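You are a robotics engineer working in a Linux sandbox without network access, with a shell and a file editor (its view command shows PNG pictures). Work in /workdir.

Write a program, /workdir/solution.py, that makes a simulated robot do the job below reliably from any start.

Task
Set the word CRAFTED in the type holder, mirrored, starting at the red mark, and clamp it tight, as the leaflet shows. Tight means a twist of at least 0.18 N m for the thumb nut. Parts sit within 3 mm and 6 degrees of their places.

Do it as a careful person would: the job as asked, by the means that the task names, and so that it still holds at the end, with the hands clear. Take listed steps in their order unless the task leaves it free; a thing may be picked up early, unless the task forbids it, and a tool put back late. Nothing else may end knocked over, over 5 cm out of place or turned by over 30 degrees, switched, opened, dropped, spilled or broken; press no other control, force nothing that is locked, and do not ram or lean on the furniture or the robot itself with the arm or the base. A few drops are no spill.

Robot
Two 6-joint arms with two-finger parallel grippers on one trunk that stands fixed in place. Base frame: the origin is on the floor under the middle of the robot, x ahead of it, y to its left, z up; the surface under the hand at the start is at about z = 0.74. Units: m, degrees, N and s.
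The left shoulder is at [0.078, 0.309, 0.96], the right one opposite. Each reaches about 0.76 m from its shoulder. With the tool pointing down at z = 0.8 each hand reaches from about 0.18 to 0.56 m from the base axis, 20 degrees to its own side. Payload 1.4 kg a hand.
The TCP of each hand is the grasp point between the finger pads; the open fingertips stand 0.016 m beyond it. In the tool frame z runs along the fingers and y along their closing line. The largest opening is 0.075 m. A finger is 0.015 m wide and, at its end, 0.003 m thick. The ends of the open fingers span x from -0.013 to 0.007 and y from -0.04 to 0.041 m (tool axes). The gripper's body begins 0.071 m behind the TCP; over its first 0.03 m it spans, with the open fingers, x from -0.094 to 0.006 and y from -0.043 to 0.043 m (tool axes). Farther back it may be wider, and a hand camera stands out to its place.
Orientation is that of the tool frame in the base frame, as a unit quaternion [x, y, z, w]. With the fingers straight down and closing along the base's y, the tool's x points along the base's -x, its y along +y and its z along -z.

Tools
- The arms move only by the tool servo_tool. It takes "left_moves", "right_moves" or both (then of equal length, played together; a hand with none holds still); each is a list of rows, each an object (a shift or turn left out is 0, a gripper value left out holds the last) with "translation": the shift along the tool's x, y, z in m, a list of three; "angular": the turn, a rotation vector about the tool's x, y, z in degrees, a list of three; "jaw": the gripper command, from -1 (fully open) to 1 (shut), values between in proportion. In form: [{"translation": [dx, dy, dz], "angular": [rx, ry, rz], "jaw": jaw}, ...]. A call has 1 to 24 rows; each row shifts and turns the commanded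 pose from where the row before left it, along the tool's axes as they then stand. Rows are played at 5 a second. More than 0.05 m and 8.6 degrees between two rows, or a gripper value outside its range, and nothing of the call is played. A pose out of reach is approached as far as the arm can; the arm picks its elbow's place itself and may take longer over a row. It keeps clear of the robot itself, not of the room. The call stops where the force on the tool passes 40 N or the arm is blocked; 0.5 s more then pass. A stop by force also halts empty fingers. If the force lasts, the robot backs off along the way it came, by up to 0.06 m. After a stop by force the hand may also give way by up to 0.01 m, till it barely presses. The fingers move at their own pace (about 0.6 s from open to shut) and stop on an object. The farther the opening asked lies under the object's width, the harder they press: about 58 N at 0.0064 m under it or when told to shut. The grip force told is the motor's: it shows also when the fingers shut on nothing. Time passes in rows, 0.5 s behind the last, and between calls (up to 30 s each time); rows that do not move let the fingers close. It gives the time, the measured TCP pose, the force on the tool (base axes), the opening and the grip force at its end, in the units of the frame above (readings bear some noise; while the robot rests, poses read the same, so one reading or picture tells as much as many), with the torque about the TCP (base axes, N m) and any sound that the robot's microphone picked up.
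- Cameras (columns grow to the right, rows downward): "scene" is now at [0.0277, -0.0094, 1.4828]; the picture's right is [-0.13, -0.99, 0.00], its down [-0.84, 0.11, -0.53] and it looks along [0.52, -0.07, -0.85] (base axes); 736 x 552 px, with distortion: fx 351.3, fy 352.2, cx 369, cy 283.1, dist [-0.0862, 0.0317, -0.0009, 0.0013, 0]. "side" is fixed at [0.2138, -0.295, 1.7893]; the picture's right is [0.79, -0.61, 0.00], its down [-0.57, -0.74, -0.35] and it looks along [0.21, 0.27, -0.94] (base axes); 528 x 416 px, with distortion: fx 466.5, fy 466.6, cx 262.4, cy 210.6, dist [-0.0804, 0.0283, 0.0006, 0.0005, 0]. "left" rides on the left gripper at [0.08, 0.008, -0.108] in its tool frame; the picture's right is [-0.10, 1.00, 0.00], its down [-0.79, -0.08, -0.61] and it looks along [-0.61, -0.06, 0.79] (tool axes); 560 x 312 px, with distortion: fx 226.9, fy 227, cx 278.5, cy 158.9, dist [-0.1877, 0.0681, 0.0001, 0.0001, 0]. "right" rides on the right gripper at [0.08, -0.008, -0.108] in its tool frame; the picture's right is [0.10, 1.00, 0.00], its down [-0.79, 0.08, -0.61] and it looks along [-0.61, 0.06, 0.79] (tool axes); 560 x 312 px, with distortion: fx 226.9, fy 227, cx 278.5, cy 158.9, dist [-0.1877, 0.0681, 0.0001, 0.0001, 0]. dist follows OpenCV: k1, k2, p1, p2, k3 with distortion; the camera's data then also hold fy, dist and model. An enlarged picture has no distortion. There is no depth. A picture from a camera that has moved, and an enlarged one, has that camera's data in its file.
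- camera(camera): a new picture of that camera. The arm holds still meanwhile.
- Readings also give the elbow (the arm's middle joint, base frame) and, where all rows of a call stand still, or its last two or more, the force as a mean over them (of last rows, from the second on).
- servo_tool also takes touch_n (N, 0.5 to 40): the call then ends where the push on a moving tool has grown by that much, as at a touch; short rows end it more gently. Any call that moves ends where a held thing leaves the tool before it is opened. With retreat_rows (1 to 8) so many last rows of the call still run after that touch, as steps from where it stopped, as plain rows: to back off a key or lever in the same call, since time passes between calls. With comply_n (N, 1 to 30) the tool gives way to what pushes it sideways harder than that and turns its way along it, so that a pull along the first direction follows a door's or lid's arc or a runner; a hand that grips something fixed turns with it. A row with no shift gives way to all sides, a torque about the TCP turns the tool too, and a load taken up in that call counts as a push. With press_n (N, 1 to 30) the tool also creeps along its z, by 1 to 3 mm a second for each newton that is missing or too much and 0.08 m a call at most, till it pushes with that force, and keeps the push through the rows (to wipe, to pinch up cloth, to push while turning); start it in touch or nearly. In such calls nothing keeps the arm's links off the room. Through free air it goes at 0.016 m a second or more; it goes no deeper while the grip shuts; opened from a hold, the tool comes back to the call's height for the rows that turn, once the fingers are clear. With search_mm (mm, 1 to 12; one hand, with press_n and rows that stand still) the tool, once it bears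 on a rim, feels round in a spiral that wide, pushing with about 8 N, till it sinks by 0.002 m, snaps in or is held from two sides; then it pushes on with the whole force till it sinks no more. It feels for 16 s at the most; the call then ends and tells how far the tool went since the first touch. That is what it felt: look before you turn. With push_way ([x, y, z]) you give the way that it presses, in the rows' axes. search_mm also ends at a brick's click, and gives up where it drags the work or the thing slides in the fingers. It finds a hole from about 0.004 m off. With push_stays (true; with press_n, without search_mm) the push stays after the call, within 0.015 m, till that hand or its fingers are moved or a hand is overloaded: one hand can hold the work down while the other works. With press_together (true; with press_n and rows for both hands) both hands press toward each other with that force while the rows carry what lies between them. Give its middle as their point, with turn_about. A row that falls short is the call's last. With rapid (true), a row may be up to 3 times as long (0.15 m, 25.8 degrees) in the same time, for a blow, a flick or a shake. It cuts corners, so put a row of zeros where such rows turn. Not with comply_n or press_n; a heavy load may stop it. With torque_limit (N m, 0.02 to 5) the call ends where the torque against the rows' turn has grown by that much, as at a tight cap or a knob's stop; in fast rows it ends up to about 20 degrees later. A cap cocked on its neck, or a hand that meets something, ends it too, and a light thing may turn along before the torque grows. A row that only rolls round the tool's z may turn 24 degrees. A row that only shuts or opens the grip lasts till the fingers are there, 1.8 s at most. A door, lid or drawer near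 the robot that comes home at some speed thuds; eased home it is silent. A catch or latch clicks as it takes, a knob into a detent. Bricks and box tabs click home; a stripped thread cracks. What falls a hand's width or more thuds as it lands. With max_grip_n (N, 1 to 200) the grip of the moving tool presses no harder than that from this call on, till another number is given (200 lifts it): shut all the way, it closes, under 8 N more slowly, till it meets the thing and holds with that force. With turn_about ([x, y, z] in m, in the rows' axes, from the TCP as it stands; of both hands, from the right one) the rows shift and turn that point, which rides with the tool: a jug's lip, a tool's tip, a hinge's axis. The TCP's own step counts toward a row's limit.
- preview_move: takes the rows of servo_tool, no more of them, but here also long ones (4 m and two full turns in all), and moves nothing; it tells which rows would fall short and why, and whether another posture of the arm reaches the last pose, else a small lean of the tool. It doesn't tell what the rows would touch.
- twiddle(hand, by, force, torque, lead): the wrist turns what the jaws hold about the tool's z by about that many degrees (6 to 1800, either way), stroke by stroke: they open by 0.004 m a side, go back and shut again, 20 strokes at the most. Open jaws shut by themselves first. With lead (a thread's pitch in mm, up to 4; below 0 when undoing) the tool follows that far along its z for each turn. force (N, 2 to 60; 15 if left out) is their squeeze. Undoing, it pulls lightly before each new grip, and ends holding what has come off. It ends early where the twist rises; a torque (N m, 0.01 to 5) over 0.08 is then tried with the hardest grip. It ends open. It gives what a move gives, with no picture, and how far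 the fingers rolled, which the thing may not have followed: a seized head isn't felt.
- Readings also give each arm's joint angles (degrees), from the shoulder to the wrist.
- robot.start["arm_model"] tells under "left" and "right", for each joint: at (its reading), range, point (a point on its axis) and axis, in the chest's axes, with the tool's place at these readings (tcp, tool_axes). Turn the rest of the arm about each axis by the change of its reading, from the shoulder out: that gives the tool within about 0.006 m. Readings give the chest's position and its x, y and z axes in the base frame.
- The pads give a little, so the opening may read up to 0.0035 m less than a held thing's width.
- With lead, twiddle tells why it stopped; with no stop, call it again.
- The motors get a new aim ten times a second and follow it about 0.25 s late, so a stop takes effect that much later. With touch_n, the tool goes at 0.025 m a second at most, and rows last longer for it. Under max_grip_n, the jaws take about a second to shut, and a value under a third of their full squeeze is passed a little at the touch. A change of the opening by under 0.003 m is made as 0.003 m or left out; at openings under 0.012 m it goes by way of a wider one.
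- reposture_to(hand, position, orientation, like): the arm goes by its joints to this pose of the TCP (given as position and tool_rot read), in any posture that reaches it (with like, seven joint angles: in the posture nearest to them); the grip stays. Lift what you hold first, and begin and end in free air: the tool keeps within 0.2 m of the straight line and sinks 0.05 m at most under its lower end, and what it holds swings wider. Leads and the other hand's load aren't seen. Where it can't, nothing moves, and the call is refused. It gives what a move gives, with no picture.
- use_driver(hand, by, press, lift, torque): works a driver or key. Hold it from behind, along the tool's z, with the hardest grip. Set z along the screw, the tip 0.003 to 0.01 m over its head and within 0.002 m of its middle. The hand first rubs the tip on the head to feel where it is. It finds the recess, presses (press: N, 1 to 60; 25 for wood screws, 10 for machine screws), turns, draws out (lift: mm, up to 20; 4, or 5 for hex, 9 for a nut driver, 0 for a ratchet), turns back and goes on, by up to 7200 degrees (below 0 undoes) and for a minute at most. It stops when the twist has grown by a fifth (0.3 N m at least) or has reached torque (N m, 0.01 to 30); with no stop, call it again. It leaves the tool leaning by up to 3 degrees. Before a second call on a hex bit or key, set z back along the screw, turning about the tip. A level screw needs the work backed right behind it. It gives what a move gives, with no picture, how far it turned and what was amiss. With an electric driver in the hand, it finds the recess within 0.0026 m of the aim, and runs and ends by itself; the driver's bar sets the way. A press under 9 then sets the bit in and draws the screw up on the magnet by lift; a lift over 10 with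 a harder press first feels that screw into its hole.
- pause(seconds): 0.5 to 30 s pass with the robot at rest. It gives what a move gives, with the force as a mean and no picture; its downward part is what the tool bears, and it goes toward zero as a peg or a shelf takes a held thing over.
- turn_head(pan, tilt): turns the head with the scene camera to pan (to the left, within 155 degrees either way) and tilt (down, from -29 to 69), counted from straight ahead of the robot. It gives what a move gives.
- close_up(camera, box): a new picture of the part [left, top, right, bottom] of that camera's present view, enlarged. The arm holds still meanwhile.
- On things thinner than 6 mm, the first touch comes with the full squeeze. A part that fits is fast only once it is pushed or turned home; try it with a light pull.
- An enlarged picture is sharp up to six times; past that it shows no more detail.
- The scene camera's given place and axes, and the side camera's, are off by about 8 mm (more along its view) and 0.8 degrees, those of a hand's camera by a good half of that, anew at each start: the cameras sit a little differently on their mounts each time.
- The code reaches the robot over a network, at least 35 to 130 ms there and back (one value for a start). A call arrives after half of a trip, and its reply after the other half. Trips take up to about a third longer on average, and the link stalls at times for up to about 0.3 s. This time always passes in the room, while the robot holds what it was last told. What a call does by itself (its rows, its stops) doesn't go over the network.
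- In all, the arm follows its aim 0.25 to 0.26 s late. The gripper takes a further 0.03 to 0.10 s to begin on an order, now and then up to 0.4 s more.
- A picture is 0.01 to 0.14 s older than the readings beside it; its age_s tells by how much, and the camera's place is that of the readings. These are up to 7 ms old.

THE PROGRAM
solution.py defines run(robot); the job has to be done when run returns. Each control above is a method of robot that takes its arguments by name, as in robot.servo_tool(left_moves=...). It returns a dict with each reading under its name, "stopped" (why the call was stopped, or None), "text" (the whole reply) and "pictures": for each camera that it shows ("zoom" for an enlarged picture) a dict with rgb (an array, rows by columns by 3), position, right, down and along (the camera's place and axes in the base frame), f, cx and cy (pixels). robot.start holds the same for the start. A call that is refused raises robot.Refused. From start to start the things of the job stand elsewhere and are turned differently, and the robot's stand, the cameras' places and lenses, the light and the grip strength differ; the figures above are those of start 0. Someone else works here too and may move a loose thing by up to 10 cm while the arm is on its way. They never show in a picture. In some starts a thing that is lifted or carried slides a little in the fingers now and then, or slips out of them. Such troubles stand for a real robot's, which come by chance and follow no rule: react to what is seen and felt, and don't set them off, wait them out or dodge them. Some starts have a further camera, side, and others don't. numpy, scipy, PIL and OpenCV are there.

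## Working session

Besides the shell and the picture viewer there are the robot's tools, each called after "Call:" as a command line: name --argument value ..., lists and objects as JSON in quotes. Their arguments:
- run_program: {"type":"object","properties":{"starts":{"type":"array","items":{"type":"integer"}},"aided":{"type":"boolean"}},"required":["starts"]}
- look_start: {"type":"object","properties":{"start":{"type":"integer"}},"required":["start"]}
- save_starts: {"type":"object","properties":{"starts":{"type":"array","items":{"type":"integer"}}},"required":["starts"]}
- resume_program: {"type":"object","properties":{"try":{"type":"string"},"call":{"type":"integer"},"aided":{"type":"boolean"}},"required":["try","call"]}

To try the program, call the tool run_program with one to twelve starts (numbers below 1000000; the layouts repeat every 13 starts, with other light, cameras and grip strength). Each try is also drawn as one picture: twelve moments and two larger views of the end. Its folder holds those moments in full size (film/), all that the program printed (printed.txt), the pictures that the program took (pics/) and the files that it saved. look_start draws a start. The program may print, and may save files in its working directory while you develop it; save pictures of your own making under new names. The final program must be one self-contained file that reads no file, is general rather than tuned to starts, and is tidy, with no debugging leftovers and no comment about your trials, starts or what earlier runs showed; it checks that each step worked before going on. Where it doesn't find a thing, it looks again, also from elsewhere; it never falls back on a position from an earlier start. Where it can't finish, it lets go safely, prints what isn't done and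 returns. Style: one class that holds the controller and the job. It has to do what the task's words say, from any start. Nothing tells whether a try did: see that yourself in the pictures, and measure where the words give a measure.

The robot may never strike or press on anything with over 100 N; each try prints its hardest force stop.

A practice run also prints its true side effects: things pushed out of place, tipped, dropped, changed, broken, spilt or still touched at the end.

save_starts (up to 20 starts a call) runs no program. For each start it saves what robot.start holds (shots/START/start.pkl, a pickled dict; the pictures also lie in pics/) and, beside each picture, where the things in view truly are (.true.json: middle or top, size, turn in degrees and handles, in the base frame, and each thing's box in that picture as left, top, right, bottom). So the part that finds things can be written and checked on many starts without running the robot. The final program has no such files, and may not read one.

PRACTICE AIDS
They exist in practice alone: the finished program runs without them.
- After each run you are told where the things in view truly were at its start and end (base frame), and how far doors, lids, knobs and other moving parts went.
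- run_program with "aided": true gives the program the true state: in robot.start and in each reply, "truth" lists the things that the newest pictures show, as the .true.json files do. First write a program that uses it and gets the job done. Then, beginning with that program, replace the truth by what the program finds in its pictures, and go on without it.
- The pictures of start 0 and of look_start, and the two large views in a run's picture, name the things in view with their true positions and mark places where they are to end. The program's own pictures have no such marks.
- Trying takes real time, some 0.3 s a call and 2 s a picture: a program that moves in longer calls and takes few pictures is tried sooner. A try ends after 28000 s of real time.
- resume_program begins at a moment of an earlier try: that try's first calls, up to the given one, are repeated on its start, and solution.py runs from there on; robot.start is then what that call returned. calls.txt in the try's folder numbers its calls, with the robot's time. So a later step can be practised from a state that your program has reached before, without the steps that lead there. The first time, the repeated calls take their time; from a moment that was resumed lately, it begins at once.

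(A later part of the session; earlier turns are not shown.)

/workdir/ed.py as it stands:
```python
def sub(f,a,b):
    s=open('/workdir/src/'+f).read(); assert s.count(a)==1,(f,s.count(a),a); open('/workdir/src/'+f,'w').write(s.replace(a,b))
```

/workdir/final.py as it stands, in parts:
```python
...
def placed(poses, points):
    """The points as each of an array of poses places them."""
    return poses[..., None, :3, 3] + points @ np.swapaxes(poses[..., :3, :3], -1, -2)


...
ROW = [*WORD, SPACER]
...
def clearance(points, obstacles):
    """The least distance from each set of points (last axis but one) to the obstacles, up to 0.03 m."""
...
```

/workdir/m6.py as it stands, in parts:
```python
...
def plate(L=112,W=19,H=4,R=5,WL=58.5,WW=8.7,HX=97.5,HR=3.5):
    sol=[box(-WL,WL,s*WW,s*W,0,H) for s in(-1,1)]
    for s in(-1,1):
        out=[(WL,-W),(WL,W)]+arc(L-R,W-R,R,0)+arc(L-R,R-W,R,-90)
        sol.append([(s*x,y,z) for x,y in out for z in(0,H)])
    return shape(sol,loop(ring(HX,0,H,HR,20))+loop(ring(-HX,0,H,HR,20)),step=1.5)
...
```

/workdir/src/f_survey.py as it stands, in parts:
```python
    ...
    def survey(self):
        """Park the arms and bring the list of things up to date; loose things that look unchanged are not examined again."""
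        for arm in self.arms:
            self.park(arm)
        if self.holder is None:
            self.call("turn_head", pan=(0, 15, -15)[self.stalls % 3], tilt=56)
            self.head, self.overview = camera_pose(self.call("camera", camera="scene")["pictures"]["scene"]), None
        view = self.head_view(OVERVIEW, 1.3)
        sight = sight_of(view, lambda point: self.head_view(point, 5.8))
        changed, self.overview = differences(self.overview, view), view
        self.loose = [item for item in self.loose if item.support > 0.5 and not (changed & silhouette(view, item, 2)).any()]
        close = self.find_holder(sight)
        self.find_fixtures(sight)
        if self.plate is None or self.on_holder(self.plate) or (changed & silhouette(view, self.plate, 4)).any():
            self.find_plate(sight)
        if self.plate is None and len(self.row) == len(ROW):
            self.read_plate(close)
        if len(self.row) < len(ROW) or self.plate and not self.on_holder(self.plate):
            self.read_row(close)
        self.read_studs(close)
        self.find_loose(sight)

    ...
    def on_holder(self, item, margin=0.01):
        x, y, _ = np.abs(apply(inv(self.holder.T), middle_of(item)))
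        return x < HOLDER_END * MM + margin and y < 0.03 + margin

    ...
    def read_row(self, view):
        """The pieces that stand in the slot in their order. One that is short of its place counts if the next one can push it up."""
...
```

```bash
cd /workdir; cat src/b_parts.py src/c_find.py
```

```text
# ---------------------------------------------------------------- the parts (mm)

TABLE = 0.74
BOARD, RAILS = 0.006, 0.008
WORD = "CRAFTED"
SPACER = "spacer"
ROW = [*WORD, SPACER]
WIDTHS = {"C": 14.7, "R": 15.1, "A": 16.7, "F": 12.1, "T": 14.3, "E": 12.6, "D": 15.8, "P": 13.4, "G": 16.1,
          SPACER: 12.0, "brass": 14.5}
HOLDER_END, HOLDER_TOP, SLOT_END, SLOT_FLOOR, STUD_AT, STUD_TOP = 115.15, 21.5, 58.1, 10.0, 97.2, 36.0
RED_MARK = np.array([0.053, -0.028, 0])
PLATE_LENGTH, PLATE_END = 0.2244, 0.0855
HOLES = np.array([(-STUD_AT, 0, 0), (STUD_AT, 0, 0)]) * MM
PLATE_SEAT, PLATE_TOP, THREAD_START, NUT_HEIGHT = 22.0, 26.0, 32.0, 11.0
FLOORS = TABLE + np.array([0.0008, BOARD + 0.0013, HOLDER_TOP * MM + 0.0013])
NUT_OVER = pose([0, 0, NUT_HEIGHT * MM], turn("x", 180))


def bend(x, y, rx, ry, start, end, n=9):
    """Points on a slightly squared ellipse."""
    angles = np.radians(np.linspace(start, end, n))
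    c, s = np.cos(angles), np.sin(angles)
    r = (np.abs(c) ** 2.25 + np.abs(s) ** 2.25) ** (-1 / 2.25)
    return list(zip(x + rx * r * c, y + ry * r * s))


def glyph_outlines():
    """The raised faces as they look from above: mirrored. Outlines run anticlockwise, holes clockwise."""
    return {
        "C": [bend(-0.1, 0, 6.2, 6.4, -155, 151, 24) + bend(-0.3, 0, 3.5, 4.3, 146, -150, 18)],
        "G": [bend(0, 0, 7, 6.4, -145, 154, 24) + bend(-0.1, 0, 4.1, 4.3, 150, -135, 18)
              + [(-4.1, -1.8), (-0.6, -1.8), (-0.6, 0.3), (-6.8, 0.3), (-6.8, -3.7)]],
        "R": [[(6.35, -6.3), (6.35, 6.3)] + bend(-1, 2.6, 4.7, 3.7, 90, 248) + [(-6.3, -6.3), (-3, -6.3), (0.3, -1.45), (3.45, -1.45), (3.45, -6.3)],
              [(3.45, 4.15), (3.45, 0.6)] + bend(-0.3, 2.4, 2.4, 1.78, 270, 90, 7)],
        "P": [[(5.5, -6.3), (5.5, 6.3)] + bend(-0.6, 2.22, 4.9, 4.08, 90, 270) + [(2.65, -1.85), (2.65, -6.3)],
              [(2.65, 4.2), (2.65, 0.2)] + bend(-0.1, 2.2, 2.6, 2, 270, 90, 7)],
        "D": [[(6.7, -6.3), (6.7, 6.3)] + bend(0.9, 0, 7.6, 6.3, 90, 270, 13),
              [(3.85, 4.2), (3.85, -4.2)] + bend(0.9, 0, 4.6, 4.2, 270, 90, 11)],
        "A": [[(7.1, -6.3), (1.7, 6.3), (-1.7, 6.3), (-7.1, -6.3), (-4.2, -6.3), (-2.95, -3.1), (2.95, -3.1), (4.2, -6.3)],
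              [(2.2, -1.1), (-2.2, -1.1), (0, 4.3)]],
        "F": [[(4.9, -6.3), (4.9, 6.3), (-4.9, 6.3), (-4.9, 4.2), (2.05, 4.2), (2.05, 0.4), (-4.7, 0.4), (-4.7, -1.7), (2.05, -1.7), (2.05, -6.3)]],
        "E": [[(5.15, -6.3), (5.15, 6.3), (-4.8, 6.3), (-4.8, 4.2), (2.45, 4.2), (2.45, 1.15), (-4.3, 1.15), (-4.3, -0.95), (2.45, -0.95),
               (2.45, -4.2), (-5.15, -4.2), (-5.15, -6.3)]],
        "T": [[(1.45, -6.3), (1.45, 4.2), (5.9, 4.2), (5.9, 6.3), (-5.9, 6.3), (-5.9, 4.2), (-1.45, 4.2), (-1.45, -6.3)]],
    }


GLYPHS = glyph_outlines()


def packed(name):
    """A piece's pose in the holder when the row is pushed up to the red mark."""
    before = sum(WIDTHS[other] for other in ROW[:ROW.index(name)])
    return pose(np.array([SLOT_END - before - WIDTHS[name] / 2, 0, SLOT_FLOOR]) * MM)


@cache
def piece_shape(name, width=None):
    """A letter or the spacer: x along the row, y away from the reader, z up from its foot."""
    x, top = (width or WIDTHS[name]) / 2, 25.0 if name == SPACER else 27.0
    foot = slab(1 - x, x - 1, -9, 9, 0) + box(-x, x, -10, 10, 1, 12)
    body = box(-x, x, -8, 8, 12, top - 0.8) + slab(0.8 - x, x - 0.8, -7.2, 7.2, top)
    outlines = GLYPHS.get(name, [])
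    marks = [line for outline in outlines for line in loop([(u, v, 30) for u, v in outline])]
    veils = [] if name == SPACER else [box(1.4 - x, x - 1.4, -6.2, 6.2, top, 29.6)]
    return shape([foot, body], marks, 0.7, veils=veils)


@cache
def holder_shape():
    """x runs along the slot towards the red mark."""
    solids = [box(-HOLDER_END, HOLDER_END, -30, 30, 2, SLOT_FLOOR)]
    for s in (-1, 1):
        section = ((10.3, SLOT_FLOOR), (10.3, HOLDER_TOP - 1), (11.3, HOLDER_TOP), (30, HOLDER_TOP), (30, SLOT_FLOOR))
        solids += [box(s * SLOT_END, s * HOLDER_END, -30, 30, SLOT_FLOOR, HOLDER_TOP),
                   [(x, s * y, z) for x in (-SLOT_END, SLOT_END) for y, z in section]]
    studs = [ring(x, 0, HOLDER_TOP, 3, 16) + ring(x, 0, STUD_TOP - 0.6, 3, 16) + ring(x, 0, STUD_TOP, 2.4, 16) for x in (-STUD_AT, STUD_AT)]
    seams = loop([(x * HOLDER_END, y * 30, SLOT_FLOOR + 0.4) for x, y in ((-1, -1), (1, -1), (1, 1), (-1, 1))])
    return shape(solids + studs + [box(44, 62, -32, -20.6, 2, 22.6)], seams, 1.5, [0] * 5 + [1, 1, 2])


@cache
def plate_shape():
    solids = [box(-58.9, 58.9, s * 8.85, s * 19, 0.15, 3.85) for s in (-1, 1)]
    outline = [(58.9, -19), (58.9, 19)] + bend(106.7, 13.5, 5.5, 5.5, 0, 90, 5) + bend(106.7, -13.5, 5.5, 5.5, -90, 0, 5)
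    solids += [[(s * x, y, z) for x, y in outline for z in (0.15, 3.85)] for s in (-1, 1)]
    return shape(solids, loop(ring(STUD_AT, 0, 3.9, 3.4, 20)) + loop(ring(-STUD_AT, 0, 3.9, 3.4, 20)), 1.5)


@cache
def nut_shape():
    rings = [ring(0, 0, z, r, 48) for z, r in ((0, 12.4), (0.8, 13.2), (NUT_HEIGHT - 0.8, 13.2), (NUT_HEIGHT, 12.4))]
    return shape([sum(rings, [])], loop(ring(0, 0, NUT_HEIGHT, 4.05, 24)) + loop(ring(0, 0, 0, 4.05, 24)))


@lru_cache(64)
def finger_shape(opening):
    """Both fingers in the tool frame; only their outline near the tips is used for fitting."""
    solids = []
    for s in (-1, 1):
        def section(x, z, inner, outer):
            return [(x, s * (opening / 2 + y), z) for y in (inner, outer)]
        tip = section(4.8, 15, 0.1, 3.1) + section(0, 16.5, 0.1, 3.1) + section(-9.8, 11.65, 0.1, 3.1)
        middle = section(-28.6, -13.7, 0.35, 7.5) + section(6.5, -13.7, 0.35, 7.5)
        root = section(6.5, -30, 4.3, 14.5) + section(-50, -30, 4.3, 14.5)
        solids += [tip + middle, middle + root, root + section(6.5, -71, 5, 25) + section(-90, -71, 5, 25)]
    form = shape(solids, step=0.7, creases=False)
    near = form.points[:, 2] > -29 * MM
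    form.points, form.tangents, form.marked = form.points[near], form.tangents[near], form.marked[near]
    return form


# ---------------------------------------------------------------- finding things in the head's pictures

PATCH = 0.5 * MM
FACE_ANGLES = np.arange(0, 360, 6)
STANCES = {"upright": np.eye(3), "side": turn("y", 90), "front": turn("y", 98) @ turn("z", 90), "head": turn("y", 180)}
LYING = ("side", "front")


def thing(name, form, T, stance="upright", doubt=spread_of([0.0015, 0.0015, 0.0007], [0.2, 0.2, 2.5]), support=0.0):
    """Something in the room.

    doubt is the covariance of its pose, tried lists the names that were found not to fit it, and the fingertips stay above floor.
    """
    return Record(identity=object(), name=name, form=form, T=T, stance=stance, doubt=doubt, support=support, sure=False, tried=[], floor=FLOORS[0])


def kinds_of(name):
    """The ways in which a thing may rest, as (name, shape, stance). A letter that doesn't stand is just a brass piece of its width."""
    if name == "nut":
        return [(name, nut_shape(), stance) for stance in ("upright", "side")]
    fallen = ("brass", piece_shape("brass", WIDTHS[name])) if name in GLYPHS else (name, piece_shape(name))
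    return [(name, piece_shape(name), "upright")] + [(*fallen, stance) for stance in (*LYING, "head")]


def block(name, outline, height, slant=(0, 0)):
    """An obstacle over an outline on the table (m); its top may be shifted by slant."""
    corners = [(*(p + np.multiply(k, slant)), TABLE + k * height) for p in outline for k in (0, 1)]
    corners = np.array(corners) / MM
    return thing(name, Record(hulls=[planes_of(corners)], tones=[0], corners=corners * MM), pose())


def middle_of(item):
    corners = item.form.corners
    return apply(item.T, (corners.min(0) + corners.max(0)) / 2)


def resting(form, stance, place, yaw):
    """The pose of a shape that rests with its middle over a place on the ground."""
    R = turn("z", yaw) @ stance
    middle = R @ (form.corners.min(0) + form.corners.max(0)) / 2
    return pose([place[0] - middle[0], place[1] - middle[1], place[2] - (form.corners @ R[2]).min()], R)


def materials(view, cloth):
    """Masks of what the picture shows, told by each pixel's colour beside that of the table's cloth."""
    level = np.log(cv2.GaussianBlur(view.rgb, (0, 0), 0.7) + 4) - np.log(cloth + 4)
    warm, cold = level[..., 0] - level[..., 1], level[..., 2] - level[..., 1]
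    red = (warm > 0.65) & (cold > -0.35)
    return Record(green=(warm < 0.09) & (np.abs(cold) < 0.09), red=red, brass=(cold < -0.42) & ~red,
                  wood=(warm > 0.2) & (cold < -0.04) & (cold > -0.42) & ~red,
                  grey=(warm + cold > 0.15) & (cold > 0.03) & ~red, light=level[..., 1])


def morph(mask, operation, size):
    return cv2.morphologyEx(mask.astype(np.uint8), operation, cv2.getStructuringElement(cv2.MORPH_ELLIPSE, (size, size))) > 0


def blobs(mask, least=1):
    """The pixel lists of a mask's connected parts, the largest first."""
    count, labels, stats, _ = cv2.connectedComponentsWithStats(mask.astype(np.uint8))
    order = sorted(range(1, count), key=lambda k: -stats[k, 4])
    return [np.argwhere(labels == k)[:, ::-1].astype(float) for k in order if stats[k, 4] >= least]


def filled(view, pixels, margin=0):
    """The mask of the convex hull of some pixels, widened by margin."""
    mask = np.zeros(view.rgb.shape[:2], np.uint8)
    cv2.fillConvexPoly(mask, cv2.convexHull(np.round(np.clip(pixels, -9000, 9000)).astype(np.int32)), 1)
    return morph(mask, cv2.MORPH_DILATE, 2 * margin + 1)


def silhouette(view, item, margin=0):
    return filled(view, project(view, apply(item.T, item.form.corners)), margin)


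def oblong(view, pixels, z):
    """Middle, direction of the long side, length and corners of the rectangle around pixels at height z."""
    rectangle = cv2.minAreaRect((on_plane(view, pixels, z)[:, :2] / MM).astype(np.float32))
    middle, (a, b), angle = rectangle
    return Record(middle=np.array(middle) * MM, yaw=angle + 90 * (b > a), length=max(a, b) * MM, width=min(a, b) * MM,
                  corners=cv2.boxPoints(rectangle).astype(float) * MM)


def fit(view, form, T, spread, covers=(), reach=0.0, reaches=(5, 4, 3, 2, 2)):
    """Fit one shape to one picture, after a search within reach (m) if one is given."""
    start = best_shift(view, form, T, covers, reach)[1] if reach else T
    return refine([(view, [(form, pose())])], start, T, spread, covers, reaches)


def slopes(image):
    return np.stack([cv2.Sobel(image, cv2.CV_32F, *order, scale=0.125) for order in ((1, 0), (0, 1))])


@cache
def face_patterns():
    """The brightness slopes of each letter's face at each angle, as rows of unit length."""
    rows = []
    for outlines in GLYPHS.values():
        for angle in FACE_ANGLES:
            mask = np.zeros((160, 160), np.uint8)
            corners = [np.array(outline) * MM @ turn("z", angle)[:2, :2].T * 4 / PATCH + 79.5 for outline in outlines]
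            cv2.fillPoly(mask, [np.round(16 * c).astype(np.int32) for c in corners], 255, shift=4)
            face = cv2.resize(mask, (40, 40), interpolation=cv2.INTER_AREA).astype(np.float32)
            rows.append(unit(slopes(cv2.GaussianBlur(face, (0, 0), 0.8)).ravel()))
    return np.array(rows, np.float32)


def read_face(view, place, z, reach, expected=None):
    """The letter that best matches a face at height z within reach of a place, with its score, middle and yaw."""
    n = int(reach / PATCH)
    steps = (np.arange(-n - 20, n + 20) + 0.5) * PATCH
    x, y = np.meshgrid(place[0] + steps, place[1] + steps)
    soft = sample(view.soft, project(view, np.stack([x, y, np.full_like(x, z)], -1)))
    slope = slopes(soft[..., 1] - 0.3 * soft[..., 2])
    slope /= np.sqrt((slope ** 2).sum(0) + 0.25 ** 2)
    windows = sliding_window_view(slope, (2, 40, 40)).reshape((2 * n + 1) ** 2, -1)
    scores = (face_patterns() @ windows.T).reshape(len(GLYPHS), len(FACE_ANGLES), 2 * n + 1, 2 * n + 1) / 20
    name, score = max(zip(GLYPHS, scores), key=lambda pair: pair[1].max() + 0.05 * (pair[0] == expected))
    angle, row, column = np.unravel_index(score.argmax(), score.shape)
    return Record(name=name, score=float(score.max()), yaw=FACE_ANGLES[angle], place=np.array(place[:2]) + (np.array([column, row]) - n) * PATCH)


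def locate(view, form, T, spread, covers, reach, axis=UP):
    """The best fit of a shape near pose T; where the first try is poor, it is tried turned about an axis, nearer and farther."""
    size = np.ptp(form.corners, axis=0).max()
    swing, depth = min(np.degrees(0.006 / size), 10), unit(T[:3, 3] - view.T[:3, 3]) * reach / 3
    best = None
    for angle, nearer in ((0, 0), (1, 0), (-1, 0), (0, 1), (0, -1), (2, 0), (-2, 0), (1, 1), (-1, 1), (1, -1), (-1, -1)):
        start = nudged(T, np.r_[depth * nearer, np.radians(swing * angle) * np.asarray(axis)])
        start = best_shift(view, form, start, covers, reach)[1]
        found = refine([(view, [(form, pose())])], start, T, spread, covers, (9, 8, 6, 5, 4, 3, 2, 2))
        if best is None or found.support > best.support:
            best = found
        if best.support > 0.66:
            break
    return best


def cloth_colour(view):
    """The colour of the table's cloth: the median of the greenest pixels."""
    rgb = cv2.GaussianBlur(view.rgb, (0, 0), 2)[::3, ::3].reshape(-1, 3)
    green = np.log((rgb[:, 1] + 4) ** 2 / (rgb[:, 0] + 4) ** 1.5 / (rgb[:, 2] + 4) ** 0.5)
    tint = np.log(rgb[:, 2] + 4) - np.log(rgb[:, 1] + 4)
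    chosen = green > np.quantile(green, 0.85) - 0.04
    return np.median(rgb[chosen & (np.abs(tint - np.median(tint[chosen])) < 0.1)], 0)


def sight_of(view, closer):
    """A wide view sorted into materials, with the part that shows the table; closer takes a close view of a point."""
    seen = materials(view, cloth_colour(view))
    table = morph(filled(view, blobs(morph(seen.green, cv2.MORPH_OPEN, 5))[0]), cv2.MORPH_ERODE, 9)
    table &= on_plane(view, np.indices(table.shape)[::-1].transpose(1, 2, 0), TABLE)[..., 0] > 0.25
    return Record(view=view, materials=seen, table=table, closer=closer, close_views=[])


def dark_bars(sight, known, sheen):
    """Rectangles around the long dark things, leaving out the known ones. Grey may be lighter by sheen."""
    seen = sight.materials
    dark = ~seen.green & ~seen.brass & (seen.light < sheen * seen.grey - 0.12) & sight.table
    for item in known:
        dark &= ~silhouette(sight.view, item, 3)
    bars = [oblong(sight.view, pixels, TABLE + 0.016) for pixels in blobs(morph(dark, cv2.MORPH_OPEN, 3), 150)]
    return [bar for bar in bars if 0.06 < bar.length < 0.3]


def holder_guesses(sight, marks):
    """For each red mark, the pose round it at which the holder best covers what is iron and leaves the cloth beside it free."""
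    seen, guesses = sight.materials, []
    iron = (seen.grey | seen.red | ~seen.green & (seen.light < -0.12)).astype(np.float32)
    top, beside = (np.array([(x, y, HOLDER_TOP) for x in range(-110, 111, 10) for y in ys]) * MM for ys in ((-20, 0, 20), (-58, 44)))
    for point in marks:
        poses = np.array([flat([*point[:2], TABLE], yaw) @ pose(-RED_MARK) for yaw in range(0, 360, 2)])
        covered, around = (sample(iron, project(sight.view, placed(poses, points))).mean(1) for points in (top, beside))
        merit = gaussian_filter1d(covered - around, 1.5, mode="wrap")
        if merit.max() > 0.35:
            guesses.append((merit.max(), poses[merit.argmax()]))
    return [T for _, T in sorted(guesses, key=lambda guess: -guess[0])]


def close_view(sight, point):
    """A close view that shows the point well inside; a new one is only taken if none does."""
    for view in sight.close_views:
        if inside(view, project(view, point), 0.035 * view.f / np.linalg.norm(point - view.T[:3, 3])):
            return view
    sight.close_views.append(sight.closer(point))
    return sight.close_views[-1]


def differences(before, view):
    """Where a view differs from an earlier one of the same camera pose."""
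    if before is None:
        return np.ones(view.rgb.shape[:2], bool)
    change = cv2.GaussianBlur(np.log(view.rgb + 12) - np.log(before.rgb + 12), (0, 0), 1.0)
    return np.abs(change - np.median(change, (0, 1))).max(2) > 0.11
```

```bash
cd /workdir; cat src/d_arm.py; cat exp_full.py; cat exp_falls.tpl; cat mkfs.sh; cat t23.py
```

```text
# ---------------------------------------------------------------- the arms
# Joints, in degrees: swing, shoulder, elbow, wrist pitch, wrist side, roll.

ARM_BASES = {"left": (0.06, 0.3, 0), "right": (0.06, -0.3, 0)}
SHOULDER_OUT, UPPER_ARM, FOREARM, WRIST, HAND, HAND_OFFSET = 0.02, 0.264, 0.2523, 0.074, 0.1663, 0.044
ELBOW_CROOK = np.radians(13.76)
JOINT_RANGE = np.array([(-100, -60, 20, -85, -84, -116), (100, 100, 165, 85, 84, 116)])
STRETCHED = 45
DOWN = np.diag([-1.0, 1.0, -1.0])

# Friction and play make a joint's end place depend on the way it came, so exact moves always end in these directions.
APPROACH = np.array([-1, 1, 1, -1, 1, 1])
BACK_OFF = np.array([1.3, 0, 1.5, 0, 1.8, 1.6])
LAG_ON, LAG_BACK = np.array([0.37, 1.6, 0.3, 1.1, 1.0, 0.7]), np.array([0.43, 1.9, 1.25, 1.35, 1.2, 0.9])
PLAY = np.array([0.185, 0, 0, 0, 0.175, 0.12])

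# An arm's error: six joint offsets, a shift of its base, and a twist of the tool that holds only near the present posture.
LOCAL_DOUBT = spread_of(0.0025, 0.7)
ARM_DOUBT = block_diag(np.diag([2.0, 2, 2, 2.5, 2.5, 2]) ** 2, np.eye(3) * 0.01 ** 2, LOCAL_DOUBT)


def fk(base, q):
    swing, shoulder, elbow, wrist, side, roll = np.radians(q)
    out, left = np.array([np.cos(swing), np.sin(swing), 0]), np.array([-np.sin(swing), np.cos(swing), 0])
    fore, pitch = shoulder + elbow - ELBOW_CROOK, shoulder + elbow + wrist - np.pi / 2
    ahead, under = np.cos(pitch) * out - np.sin(pitch) * UP, -np.sin(pitch) * out - np.cos(pitch) * UP
    centre = (base + (SHOULDER_OUT + UPPER_ARM * np.sin(shoulder) + FOREARM * np.sin(fore)) * out
              + (UPPER_ARM * np.cos(shoulder) + FOREARM * np.cos(fore)) * UP + WRIST * ahead)
    z, y0 = np.cos(side) * ahead + np.sin(side) * left, np.cos(side) * left - np.sin(side) * ahead
    x, y = np.cos(roll) * under + np.sin(roll) * y0, np.cos(roll) * y0 - np.sin(roll) * under
    return pose(centre + HAND * z + HAND_OFFSET * x, np.column_stack([x, y, z]))


def ik(base, T):
    """Joints for a pose or an array of poses; out of reach, the elbow comes out straight."""
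    x, z = T[..., :3, 0], T[..., :3, 2]
    centre = T[..., :3, 3] - HAND * z - HAND_OFFSET * x - base
    swing = np.arctan2(centre[..., 1], centre[..., 0])
    out = np.stack([np.cos(swing), np.sin(swing), 0 * swing], -1)
    side = np.arcsin(np.clip((z * np.cross(UP, out)).sum(-1), -1, 1))
    pitch = np.arctan2(-z[..., 2], (z * out).sum(-1))
    r = np.hypot(centre[..., 0], centre[..., 1]) - SHOULDER_OUT - WRIST * np.cos(pitch)
    h = centre[..., 2] + WRIST * np.sin(pitch)
    fold = np.arccos(np.clip((r * r + h * h - UPPER_ARM ** 2 - FOREARM ** 2) / (2 * UPPER_ARM * FOREARM), -1, 1))
    shoulder = np.arctan2(r, h) - np.arctan2(FOREARM * np.sin(fold), UPPER_ARM + FOREARM * np.cos(fold))
    elbow = fold + ELBOW_CROOK
    under = -np.sin(pitch)[..., None] * out - np.cos(pitch)[..., None] * UP
    roll = np.arctan2((np.cross(under, x) * z).sum(-1), (under * x).sum(-1))
    return np.degrees(np.stack([swing, shoulder, elbow, pitch - shoulder - elbow + np.pi / 2, side, roll], -1))


def jacobian(base, q):
    """The tool's twist for a degree of each joint."""
    T = fk(base, q)
    return np.column_stack([gap(T, fk(base, q + 0.01 * joint)) / 0.01 for joint in np.eye(6)])


def lifted(base, q, rise):
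    """Joints that put the TCP straight above where q has it, by the shoulder and the wrist alone."""
    q = np.array(q, float)
    goal = fk(base, q)[:3, 3] + rise * UP
    for _ in range(3):
        at = fk(base, q)[:3, 3]
        moves = np.column_stack([fk(base, q + np.eye(6)[k])[:3, 3] - at for k in (1, 3)])
        q[[1, 3]] += np.linalg.lstsq(moves, goal - at, rcond=None)[0]
    q[3] = np.clip(q[3], -84, 84)
    return q


def strain(q):
    """A cost that grows as joints near their limits, and is infinite where they leave no room to work."""
    q = np.asarray(q)
    room = np.stack([q[..., 2] - 25, 150 - q[..., 2], 79 - np.abs(q[..., 3]), 78 - np.abs(q[..., 4]),
                     112 - np.abs(q[..., 5]), q[..., 1] + 25, 75 - np.abs(q[..., 0])], -1)
    cost = np.maximum(1 - room / [25, 10, 10, 15, 15, 10, 10], 0) ** 2 @ [3.5, 1, 1, 1, 1, 1, 1]
    return np.where(room.min(-1) < 0, np.inf, cost)


def between(a, b, count):
    return [a + (b - a) * (i + 1) / count for i in range(count)]


def rows_to(arm, T):
    """Rows of servo_tool that lead the arm's commanded pose on to T, rounded as finely as the robot takes them."""
    way, rows = gap(arm.aim, T), []
    for left in range(int(max(np.linalg.norm(way[:3]) / 0.048, np.degrees(np.linalg.norm(way[3:])) / 8.4)) + 1, 0, -1):
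        step = inv(arm.aim) @ nudged(arm.aim, gap(arm.aim, T) / left)
        shift, spin = step[:3, 3].round(4), np.degrees(rotvec(step[:3, :3])).round(2)
        arm.aim = arm.aim @ pose(shift, Rotation.from_rotvec(np.radians(spin)).as_matrix())
        rows.append({"translation": shift.tolist(), "angular": spin.tolist()})
    return rows


def jaw_for(opening):
    return float(np.clip(1 - opening / 0.038, -1, 1))


@lru_cache(1024)
def hand_turn(yaw, tilt):
    """The tool's axes with its closing line level: pointing down, tipped by tilt towards the heading yaw."""
    return turn("z", yaw) @ turn("y", -tilt) @ DOWN


def finger_face(step):
    """Points (x, z in mm) that fill the side view of a finger up to the gripper's body."""
    outline = np.array([(6.5, -71), (6.5, 8), (4.8, 15), (0, 16.5), (-9.8, 11.65), (-28.6, -13.7), (-94, -71)], np.float32)
    rim = [p + (q - p) * k for p, q in loop(outline) for k in np.arange(0, 1, step / np.linalg.norm(q - p))]
    grid = [(x, z) for x in np.arange(-30, 7, step) for z in np.arange(-14, 16, step)]
    return np.array(rim + [p for p in grid if cv2.pointPolygonTest(outline, p, False) > 0], float)


PAD = finger_face(1.0) * MM


@lru_cache(64)
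def hand_points(opening_mm):
    """Points on the fingers, and on the gripper's body and the camera, in the tool frame."""
    face = finger_face(5.0)
    thickness = np.interp(face[:, 1], [-54, -30, -13.7, 16.5], [24.5, 14.5, 7.5, 3.1])
    fingers = [np.column_stack([face[:, 0], s * (opening_mm / 2 + k * thickness), face[:, 1]]) for s in (-1, 1) for k in (0, 1)]
    body = [(x, y, z) for x, z in ((-94, -71), (-94, -101), (6, -71)) for y in range(-44, 45, 11)]
    camera = [(x, y, z) for x, z in ((69, -116), (80, -108), (91, -99), (100, -110), (108, -122)) for y in range(-24, 25, 12)]
    wrist = [point for z in (-140, -200) for point in ring(-44, 0, z, 40, 8)]
    return np.concatenate(fingers) * MM, np.array(body + camera + wrist) * MM


def clearance(points, obstacles):
    """The least distance from each set of points (last axis but one) to the obstacles, up to 0.03 m."""
    low, high = points.min(-2), points.max(-2)
    least = np.full(points.shape[:-2], 0.03)
    for item in obstacles:
        corners = apply(item.T, item.form.corners)
        near = np.all((low < corners.max(0) + 0.03) & (high > corners.min(0) - 0.03), -1)
        local = apply(inv(item.T), points[near])
        close = np.all((local > item.form.corners.min(0) - 0.03) & (local < item.form.corners.max(0) + 0.03), -1)
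        distance = np.full(close.shape, 0.03)
        distance[close] = np.min([(local[close] @ planes[:, :3].T + planes[:, 3]).max(-1) for planes in item.form.hulls], 0)
        least[near] = np.minimum(least[near], distance.min(-1))
    return least


def grip_pose(place, yaw, tilt, low, high, front=None, back=None):
    """The tool's pose with the fingertips down to height low on a thing that reaches up to high.

    What the pads cover is centred over place; or, along the heading, it ends at front or begins at back from there.
    """
    R = hand_turn(0, tilt)
    ahead, up = PAD @ R[0, [0, 2]], PAD @ R[2, [0, 2]]
    covered = ahead[up - up.min() < high - low]
    shift = front - covered.max() if front is not None else back - covered.min() if back is not None else -covered.mean()
    return flat([place[0], place[1], low - up.min()], yaw) @ pose([shift, 0, 0], R)


def bearing(item):
    """The heading that a thing's grips are counted from: towards its head if it lies, else its x."""
    return heading(item.T[:3, 2]) if item.stance in LYING else yaw_of(item.T)


def is_round(item):
    """Whether a thing can be gripped alike from every heading."""
    return item.name == "nut" and item.stance not in LYING


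def grip_on(item, swivel, tilt):
    """The tool's pose on a thing. The pads stay clear of a piece's side that meets its neighbour; far away, the tips alone take it."""
    corners, yaw = apply(item.T, item.form.corners), bearing(item) + swivel
    foot, top = corners[:, 2].min(), corners[:, 2].max()
    if item.stance in LYING:
        free, low = (0.0025, 0.0064) if item.name == "nut" else (0.0135, 0.0035)
        edge = {0: {"back": free}, 180: {"front": -free}}.get(swivel)
        return grip_pose(item.T[:3, 3] if edge else middle_of(item), yaw, tilt, max(foot + low, item.floor), top, **edge or {})
    if item.name not in WIDTHS:
        middle, (low, high) = middle_of(item), (-0.003, 0.0055) if item.name == "nut" else (-0.0045, 0.002)
        return grip_pose(middle, yaw, tilt, max(middle[2] + low, item.floor), max(middle[2], item.floor) + high)
    side = (WIDTHS[item.name] / 2 - 1) * MM
    edge = {"front": 0.0055} if tilt > STRETCHED else {0: {"front": side}, 180: {"back": -side}}.get(swivel, {})
    return grip_pose(middle_of(item), yaw, tilt, foot + np.interp(tilt, [STRETCHED, 55], [0.0148, 0.0193]), min(top, foot + 0.027), **edge)


def plate_grip(plate, swivel, tilt, cant, along):
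    """The tool's pose on the plate, some way along it from its middle, and canted about its length to gain reach."""
    middle = middle_of(plate)
    place = middle + along * plate.T[:3, 0] - 0.15 * MM * abs(cant) * UP
    return pose(place, turn(plate.T[:3, 0], cant)) @ shifted(grip_on(plate, swivel, tilt), -middle)


def within_jaws(item, tool):
    """The corners of a thing that lie between the open fingers."""
    return item.form.corners[np.abs(apply(inv(tool) @ item.T, item.form.corners)[:, 1]) < 0.05]


def width_across(item, tool):
    """The least and the greatest width that the jaws may find on a thing."""
    corners = within_jaws(item, tool)
    if item.name in WIDTHS:
        corners = corners[corners[:, 2] > 0.0125] if abs(item.T[:3, 2] @ tool[:3, 1]) < 0.1 else corners
    span = np.ptp(apply(item.T, corners) @ tool[:3, 1])
    square = is_round(item) or np.abs(item.T[:3, :3].T @ tool[:3, 1]).max() > 0.985
    doubt = 0.0025 * (item.name == "brass")
    return (span if square else 0.012) - doubt, span + doubt


def hold_on(item, tool):
    """A thing's pose in the tool frame once the pads have centred it and turned it square."""
    corners = within_jaws(item, tool)
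    middle = apply(item.T, (corners.min(0) + corners.max(0)) / 2)
    across = item.T[:3, np.abs(item.T[:3, :3].T @ tool[:3, 1]).argmax()]
    angle = wrap(heading(tool[:3, 1]) - heading(across), 180) * (not is_round(item))
    return shifted(inv(tool) @ flat(middle, angle) @ shifted(item.T, -middle), [0, -apply(inv(tool), middle)[1], 0])


def set_down_pose(form, hold, place, yaw, tilt):
    """The tool's pose that rests a held shape on the table at a place."""
    tool = pose(R=hand_turn(yaw, tilt))
    corners = apply(tool @ hold, form.corners)
    return shifted(tool, [*(place - corners.mean(0)[:2]), TABLE - corners[:, 2].min()])


def run(robot):
    J = Dev(robot)
    J.work()
    J.verdict()


class Done(Exception):
    pass


class Fall(Dev):
    drops = DROPS
    since = 0

    def survey(self):
        super().survey()
        self.note("PLATE", self.plate_on, self.plate and (middle_of(self.plate).round(3).tolist(), round(yaw_of(self.plate.T)), round(lean_of(self.plate.T))), [(t["centre"], t.get("yaw"), t.get("tilt")) for t in self.truth if t["name"] == "clamp plate"])
        if self.plate_on:
            raise Done

    def set_plate(self, arm, place):
        builtins.print("held again after", self.calls - self.since, "calls;", len(self.drops), "drops left")
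        self.since, self.stalls, self.detours = self.calls, 0, 0
        if not self.drops:
            return super().set_plate(arm, place)
        dx, dy, dz, cant, yaw = self.drops.pop(0)
        self.note("DROP", dx, dy, dz, cant, yaw)
        T = self.holder.T @ pose(np.array([dx, dy, 36 + dz]) * MM, turn("z", yaw) @ turn("x", cant))
        q = self.joints_for(arm, T @ inv(arm.hold))
        q[2] = max(q[2], 26)
        self.travel(arm, q)
        self.settle(arm, q, 0.004, 0.006)
        self.set_jaw(arm, arm.opening + 0.012)
        arm.held = None


def run(robot):
    J = Fall.load(robot, "051_start47/held.pkl")
    J.calls = 0
    J.resync()
    J.set_plate(J.arms[1], None)
    with suppress(Done):
        J.work()
    J.verdict()
#!/bin/sh
sed "s#DROPS#[$1]#" exp_falls.tpl > exp_tmp.py && ./mk.sh exp_tmp.py
from dev import *
import re
def zoomview(path,T):
    j=json.load(open(path[:-4]+'.json')); j['rgb']=cv2.imread(path)[:,:,::-1]
    return view_of(j,T)
def sample_of(run):
    c=max(int(re.findall(r's(\d+)\.pkl',f)[0]) for f in glob.glob(f'runs/{run}/s*.pkl'))
    J=state(run,c); pics=sorted(glob.glob(f'runs/{run}/pics/*_zoom.png'))
    wide=zoomview(pics[0],J.head); close=zoomview(pics[1],J.head)
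    covers=[(i.form,i.T) for i in J.row]
    found=locate(close,J.holder.form,J.holder.T,spread_of([0.015,0.015,0.0003],[0.3,0.3,3]),covers,0.02)
    level=flat([*found.T[:2,3],TABLE],yaw_of(found.T)); close.T=level@inv(found.T)@close.T
    tr=re.findall(r'PLATE.*(\[\(.*\)\])$',open(f'runs/{run}/log.txt').read(),re.M)[0]
    return J,wide,close,tr,found.support
def rested(J,view,start):
    form=plate_shape()
    poses = np.array([pose(on_plane(view, project(view, start[:3, 3]), TABLE + z), start[:3, :3]) for z in np.arange(50) * MM])
    points = placed(poses, form.points[::3])
    blocked = (clearance(points, [J.holder, *J.row, *J.boards]) < -0.0015) | (points[..., 2].min(1) < TABLE - 0.001)
    return poses[np.argmin(blocked)]
def search(J,wide,close):
    form=plate_shape(); out=[]
    guesses=[best_shift(wide,form,J.holder.T@pose([0,0,0.025],turn('z',yaw)@turn('x',cant)),(),0.07) for cant in (-60,-35,0,35,60) for yaw in range(-12,13,3)]
    covers=[(i.form,i.T) for i in [J.holder,*J.row]]
    for s,T in sorted(guesses,key=lambda g:-g[0])[:10]:
        T=rested(J,close,T)
        f=locate(close,form,T,spread_of([0.01,0.01,0.002],8),covers,0.008)
        f.T=rested(J,close,f.T)
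        out.append((f.support,s,f))
    return sorted(out,key=lambda o:-o[0])
if __name__=='__main__':
  ims=[]
  for run in sys.argv[1:]:
    J,wide,close,tr,hs=sample_of(run); t=time.time()
    out=search(J,wide,close)
    seat=J.holder.T@pose([0,0,PLATE_SEAT*MM])
    print(run,tr,'holder',round(hs,2),'seated',round(fit(close,plate_shape(),seat,spread_of(0.0003,0.2),[(i.form,i.T) for i in J.row],reaches=(3,2,2)).support,2),round(time.time()-t))
    for sup,s,f in out[:4]: print('   ',round(sup,2),round(s,2),f.count,apply(f.T,[0,0,.002]).round(3),round(yaw_of(f.T)),round(lean_of(f.T)))
```

```bash
cd /workdir; cp -r src src_v8; python3 - <<'E'
from ed import sub
sub('f_survey.py', """        if len(self.row) < len(ROW) or self.plate and not self.on_holder(self.plate):
            self.read_row(close)
""", """        if len(self.row) < len(ROW) or self.plate and clearance(placed(self.plate.T[None], self.plate.form.points), self.row)[0] > 0.025:
            self.read_row(close)
""")
E
python3 build.py; python3 -m pyflakes final.py 2>&1 | head; grep -c "^class " final.py; grep -n "note\|pickle\|open(" final.py | head; grep -n "#" final.py; cat src/z_dev.py | head -120
```

```text
2054 lines; longest 151
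python3.13: No module named pyflakes
1
22:# ---------------------------------------------------------------- poses
98:# ---------------------------------------------------------------- shapes
170:# ---------------------------------------------------------------- pictures
326:# ---------------------------------------------------------------- the parts (mm)
438:# ---------------------------------------------------------------- finding things in the head's pictures
634:# ---------------------------------------------------------------- the arms
635:# Joints, in degrees: swing, shoulder, elbow, wrist pitch, wrist side, roll.
644:# Friction and play make a joint's end place depend on the way it came, so exact moves always end in these directions.
650:# An arm's error: six joint offsets, a shift of its base, and a twist of the tool that holds only near the present posture.
852:# ---------------------------------------------------------------- the job
908:    # ------------------------------------------------------------ readings and motion
1059:    # ------------------------------------------------------------ pictures
1197:    # ------------------------------------------------------------ the survey of the table
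1523:    # ------------------------------------------------------------ planning
1696:    # ------------------------------------------------------------ taking and putting
1782:    # ------------------------------------------------------------ setting things in the holder
1914:    # ------------------------------------------------------------ tightening
1988:    # ------------------------------------------------------------ the order of the work


import pickle, time, sys, builtins
LOG = []


def print(*a):
    LOG.append(" ".join(map(str, a)))
    with open("log.txt", "a") as f:
        f.write(LOG[-1] + "\n")


plain_locate = locate


def locate(view, form, T, spread, covers, reach, axis=UP):
    r = plain_locate(view, form, T, spread, covers, reach, axis)
    Dev.found = r
    with open("looks.pkl", "ab") as f:
        pickle.dump(dict(call=view.call, viewT=view.T, form=form, T=T, spread=spread, covers=covers, reach=reach, axis=axis, found=r, by=sys._getframe(1).f_code.co_name), f)
    return r


np.set_printoptions(precision=2, suppress=True, linewidth=200)


def overlay(view, parts, covers=()):
    im = view.rgb[:, :, ::-1].astype(np.uint8).copy()
    for k, (form, T) in enumerate(parts):
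        idx = visible_edges(view, form, T, covers)
        for p in project(view, apply(T, form.points[idx]))[::2]:
            cv2.circle(im, (int(p[0] * 16), int(p[1] * 16)), 8, [(255, 0, 255), (0, 255, 255), (255, 255, 0)][k % 3], -1, cv2.LINE_AA, 4)
    return im


class Dev(Typesetter):
    count = 0
    calls = 0
    loud = False
    truth = []

    def note(self, *a):
        out = []
        for v in a:
            if isinstance(v, np.ndarray) and v.shape == (6,):
                v = np.r_[v[:3] * 1e3, np.degrees(v[3:])].round(1)
            out.append(round(v, 4) if isinstance(v, float) else v)
        print(f"[{self.calls} t{self.reply['t']:.0f}]", *out)

    def note2(self, *a):
        if self.loud or a[0] in ("stud", "take", "plate") or (a[0] == "row" and a[1] in ROW[len(self.row):][:1] and len(self.row) >= self.known - 1): self.note(*a)

    known = 0

    def survey(self):
        self.known = len(self.row) + 1
        super().survey()
        if self.overview is not None:
            v = self.overview; im = v.rgb[:, :, ::-1].astype(np.uint8).copy()
            for it in self.obstacles():
                h = cv2.convexHull(project(v, apply(it.T, it.form.corners)).astype(np.int32))
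                cv2.polylines(im, [h], True, (255, 0, 255))
                if it in self.loose: cv2.putText(im, it.name[:2], tuple(map(int, h[:, 0].min(0) - [0, 3])), 0, 0.4, (255, 255, 255))
            cv2.imwrite(f"v{self.calls:04d}_survey.jpg", im)
        self.dump(f"s{self.calls}.pkl")

    def call(self, control, **k):
        self.calls += 1
        if self.calls > 1800:
            self.calls = 0
            self.verdict()
            raise SystemError("too long")
        r = super().call(control, **k)
        if r.get("truth"):
            self.truth = r["truth"]
        extra = {a: b for a, b in r.items() if control not in ("close_up", "camera") and not a.startswith(("left_", "right_", "chest", "head", "text", "pictures", "truth", "stop")) and a != "t" and "allow a turn" not in a}
        if extra:
            self.note("EXTRA", control, str(extra)[:300])
        if r.get("stopped"):
            self.note("STOP", control, r["stopped"])
        if "sound" in r.get("text", "") or "heard" in r.get("text", ""):
            self.note("SOUND", [l for l in r["text"].split("\n") if "sound" in l or "heard" in l])
        return r

    def snap(self, tag, view, parts, covers=()):
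        self.count += 1
        cv2.imwrite(f"v{self.calls:04d}_{tag}.jpg", overlay(view, parts, covers), [cv2.IMWRITE_JPEG_QUALITY, 90])

    def inspect(self, item, name):
        super().inspect(item, name)
        new = self.loose[-1]
        t = self.true_of(new)
        self.note("inspected", name, new.name, new.stance, round(new.support, 2), "lean", round(lean_of(new.T)), round(middle_of(new)[2], 3), t and (t["name"][-8:], t["centre"][2], t.get("tilt")))

    def true_of(self, item):
        m = middle_of(item)
        c = [t for t in self.truth if "board" not in t["name"] and "centre" in t]
        return min(c, key=lambda t: np.linalg.norm(m - t["centre"])) if c else None

    def look(self, arm, item, reach, view):
        before, tool = item.T, self.tool(arm)
        r = super().look(arm, item, reach, view)
        t = self.true_of(item) if item is not self.holder else None
        if t:
            last = self.__dict__.setdefault("lasts", {}).get(t["name"])
            if last and last[0] > self.calls - 14 and np.linalg.norm(np.subtract(last[1], t["centre"])) > 0.0015:
                self.note("MOVED", t["name"], (np.subtract(t["centre"], last[1]) * 1e3).round())
            self.lasts[t["name"]] = (self.calls, t["centre"])
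        if self.loud or not r or self.found.support < 0.58: self.note("look", arm.name[0], item.name, "ok" if r else "FAIL", round(self.found.support, 2), self.found.count, "item", gap(before, item.T), "tool", gap(tool, self.tool(arm)))
        self.snap("look_" + item.name, view, [(self.assembly(item), item.T)], self.covers(arm, item))
        return r

    def look_at_held(self, arm, view):
        tool, item = self.tool(arm), arm.held
        before = arm.hold
        r = super().look_at_held(arm, view)
        if self.loud or not r or np.linalg.norm(gap(before, arm.hold)[:3]) > 0.002: self.note("held", item.name, "ok" if r else "FAIL", round(self.found.support, 2), gap(before, arm.hold))
        self.snap("held_" + item.name, view, [(item.form, tool @ arm.hold)], self.covers(arm, item))
        return r
```

```bash
cd /workdir; cp final.py solution.py; cp final.py final_v2.py; python3 -c "import ast;ast.parse(open('solution.py').read())"
```

```text
(no output)
```

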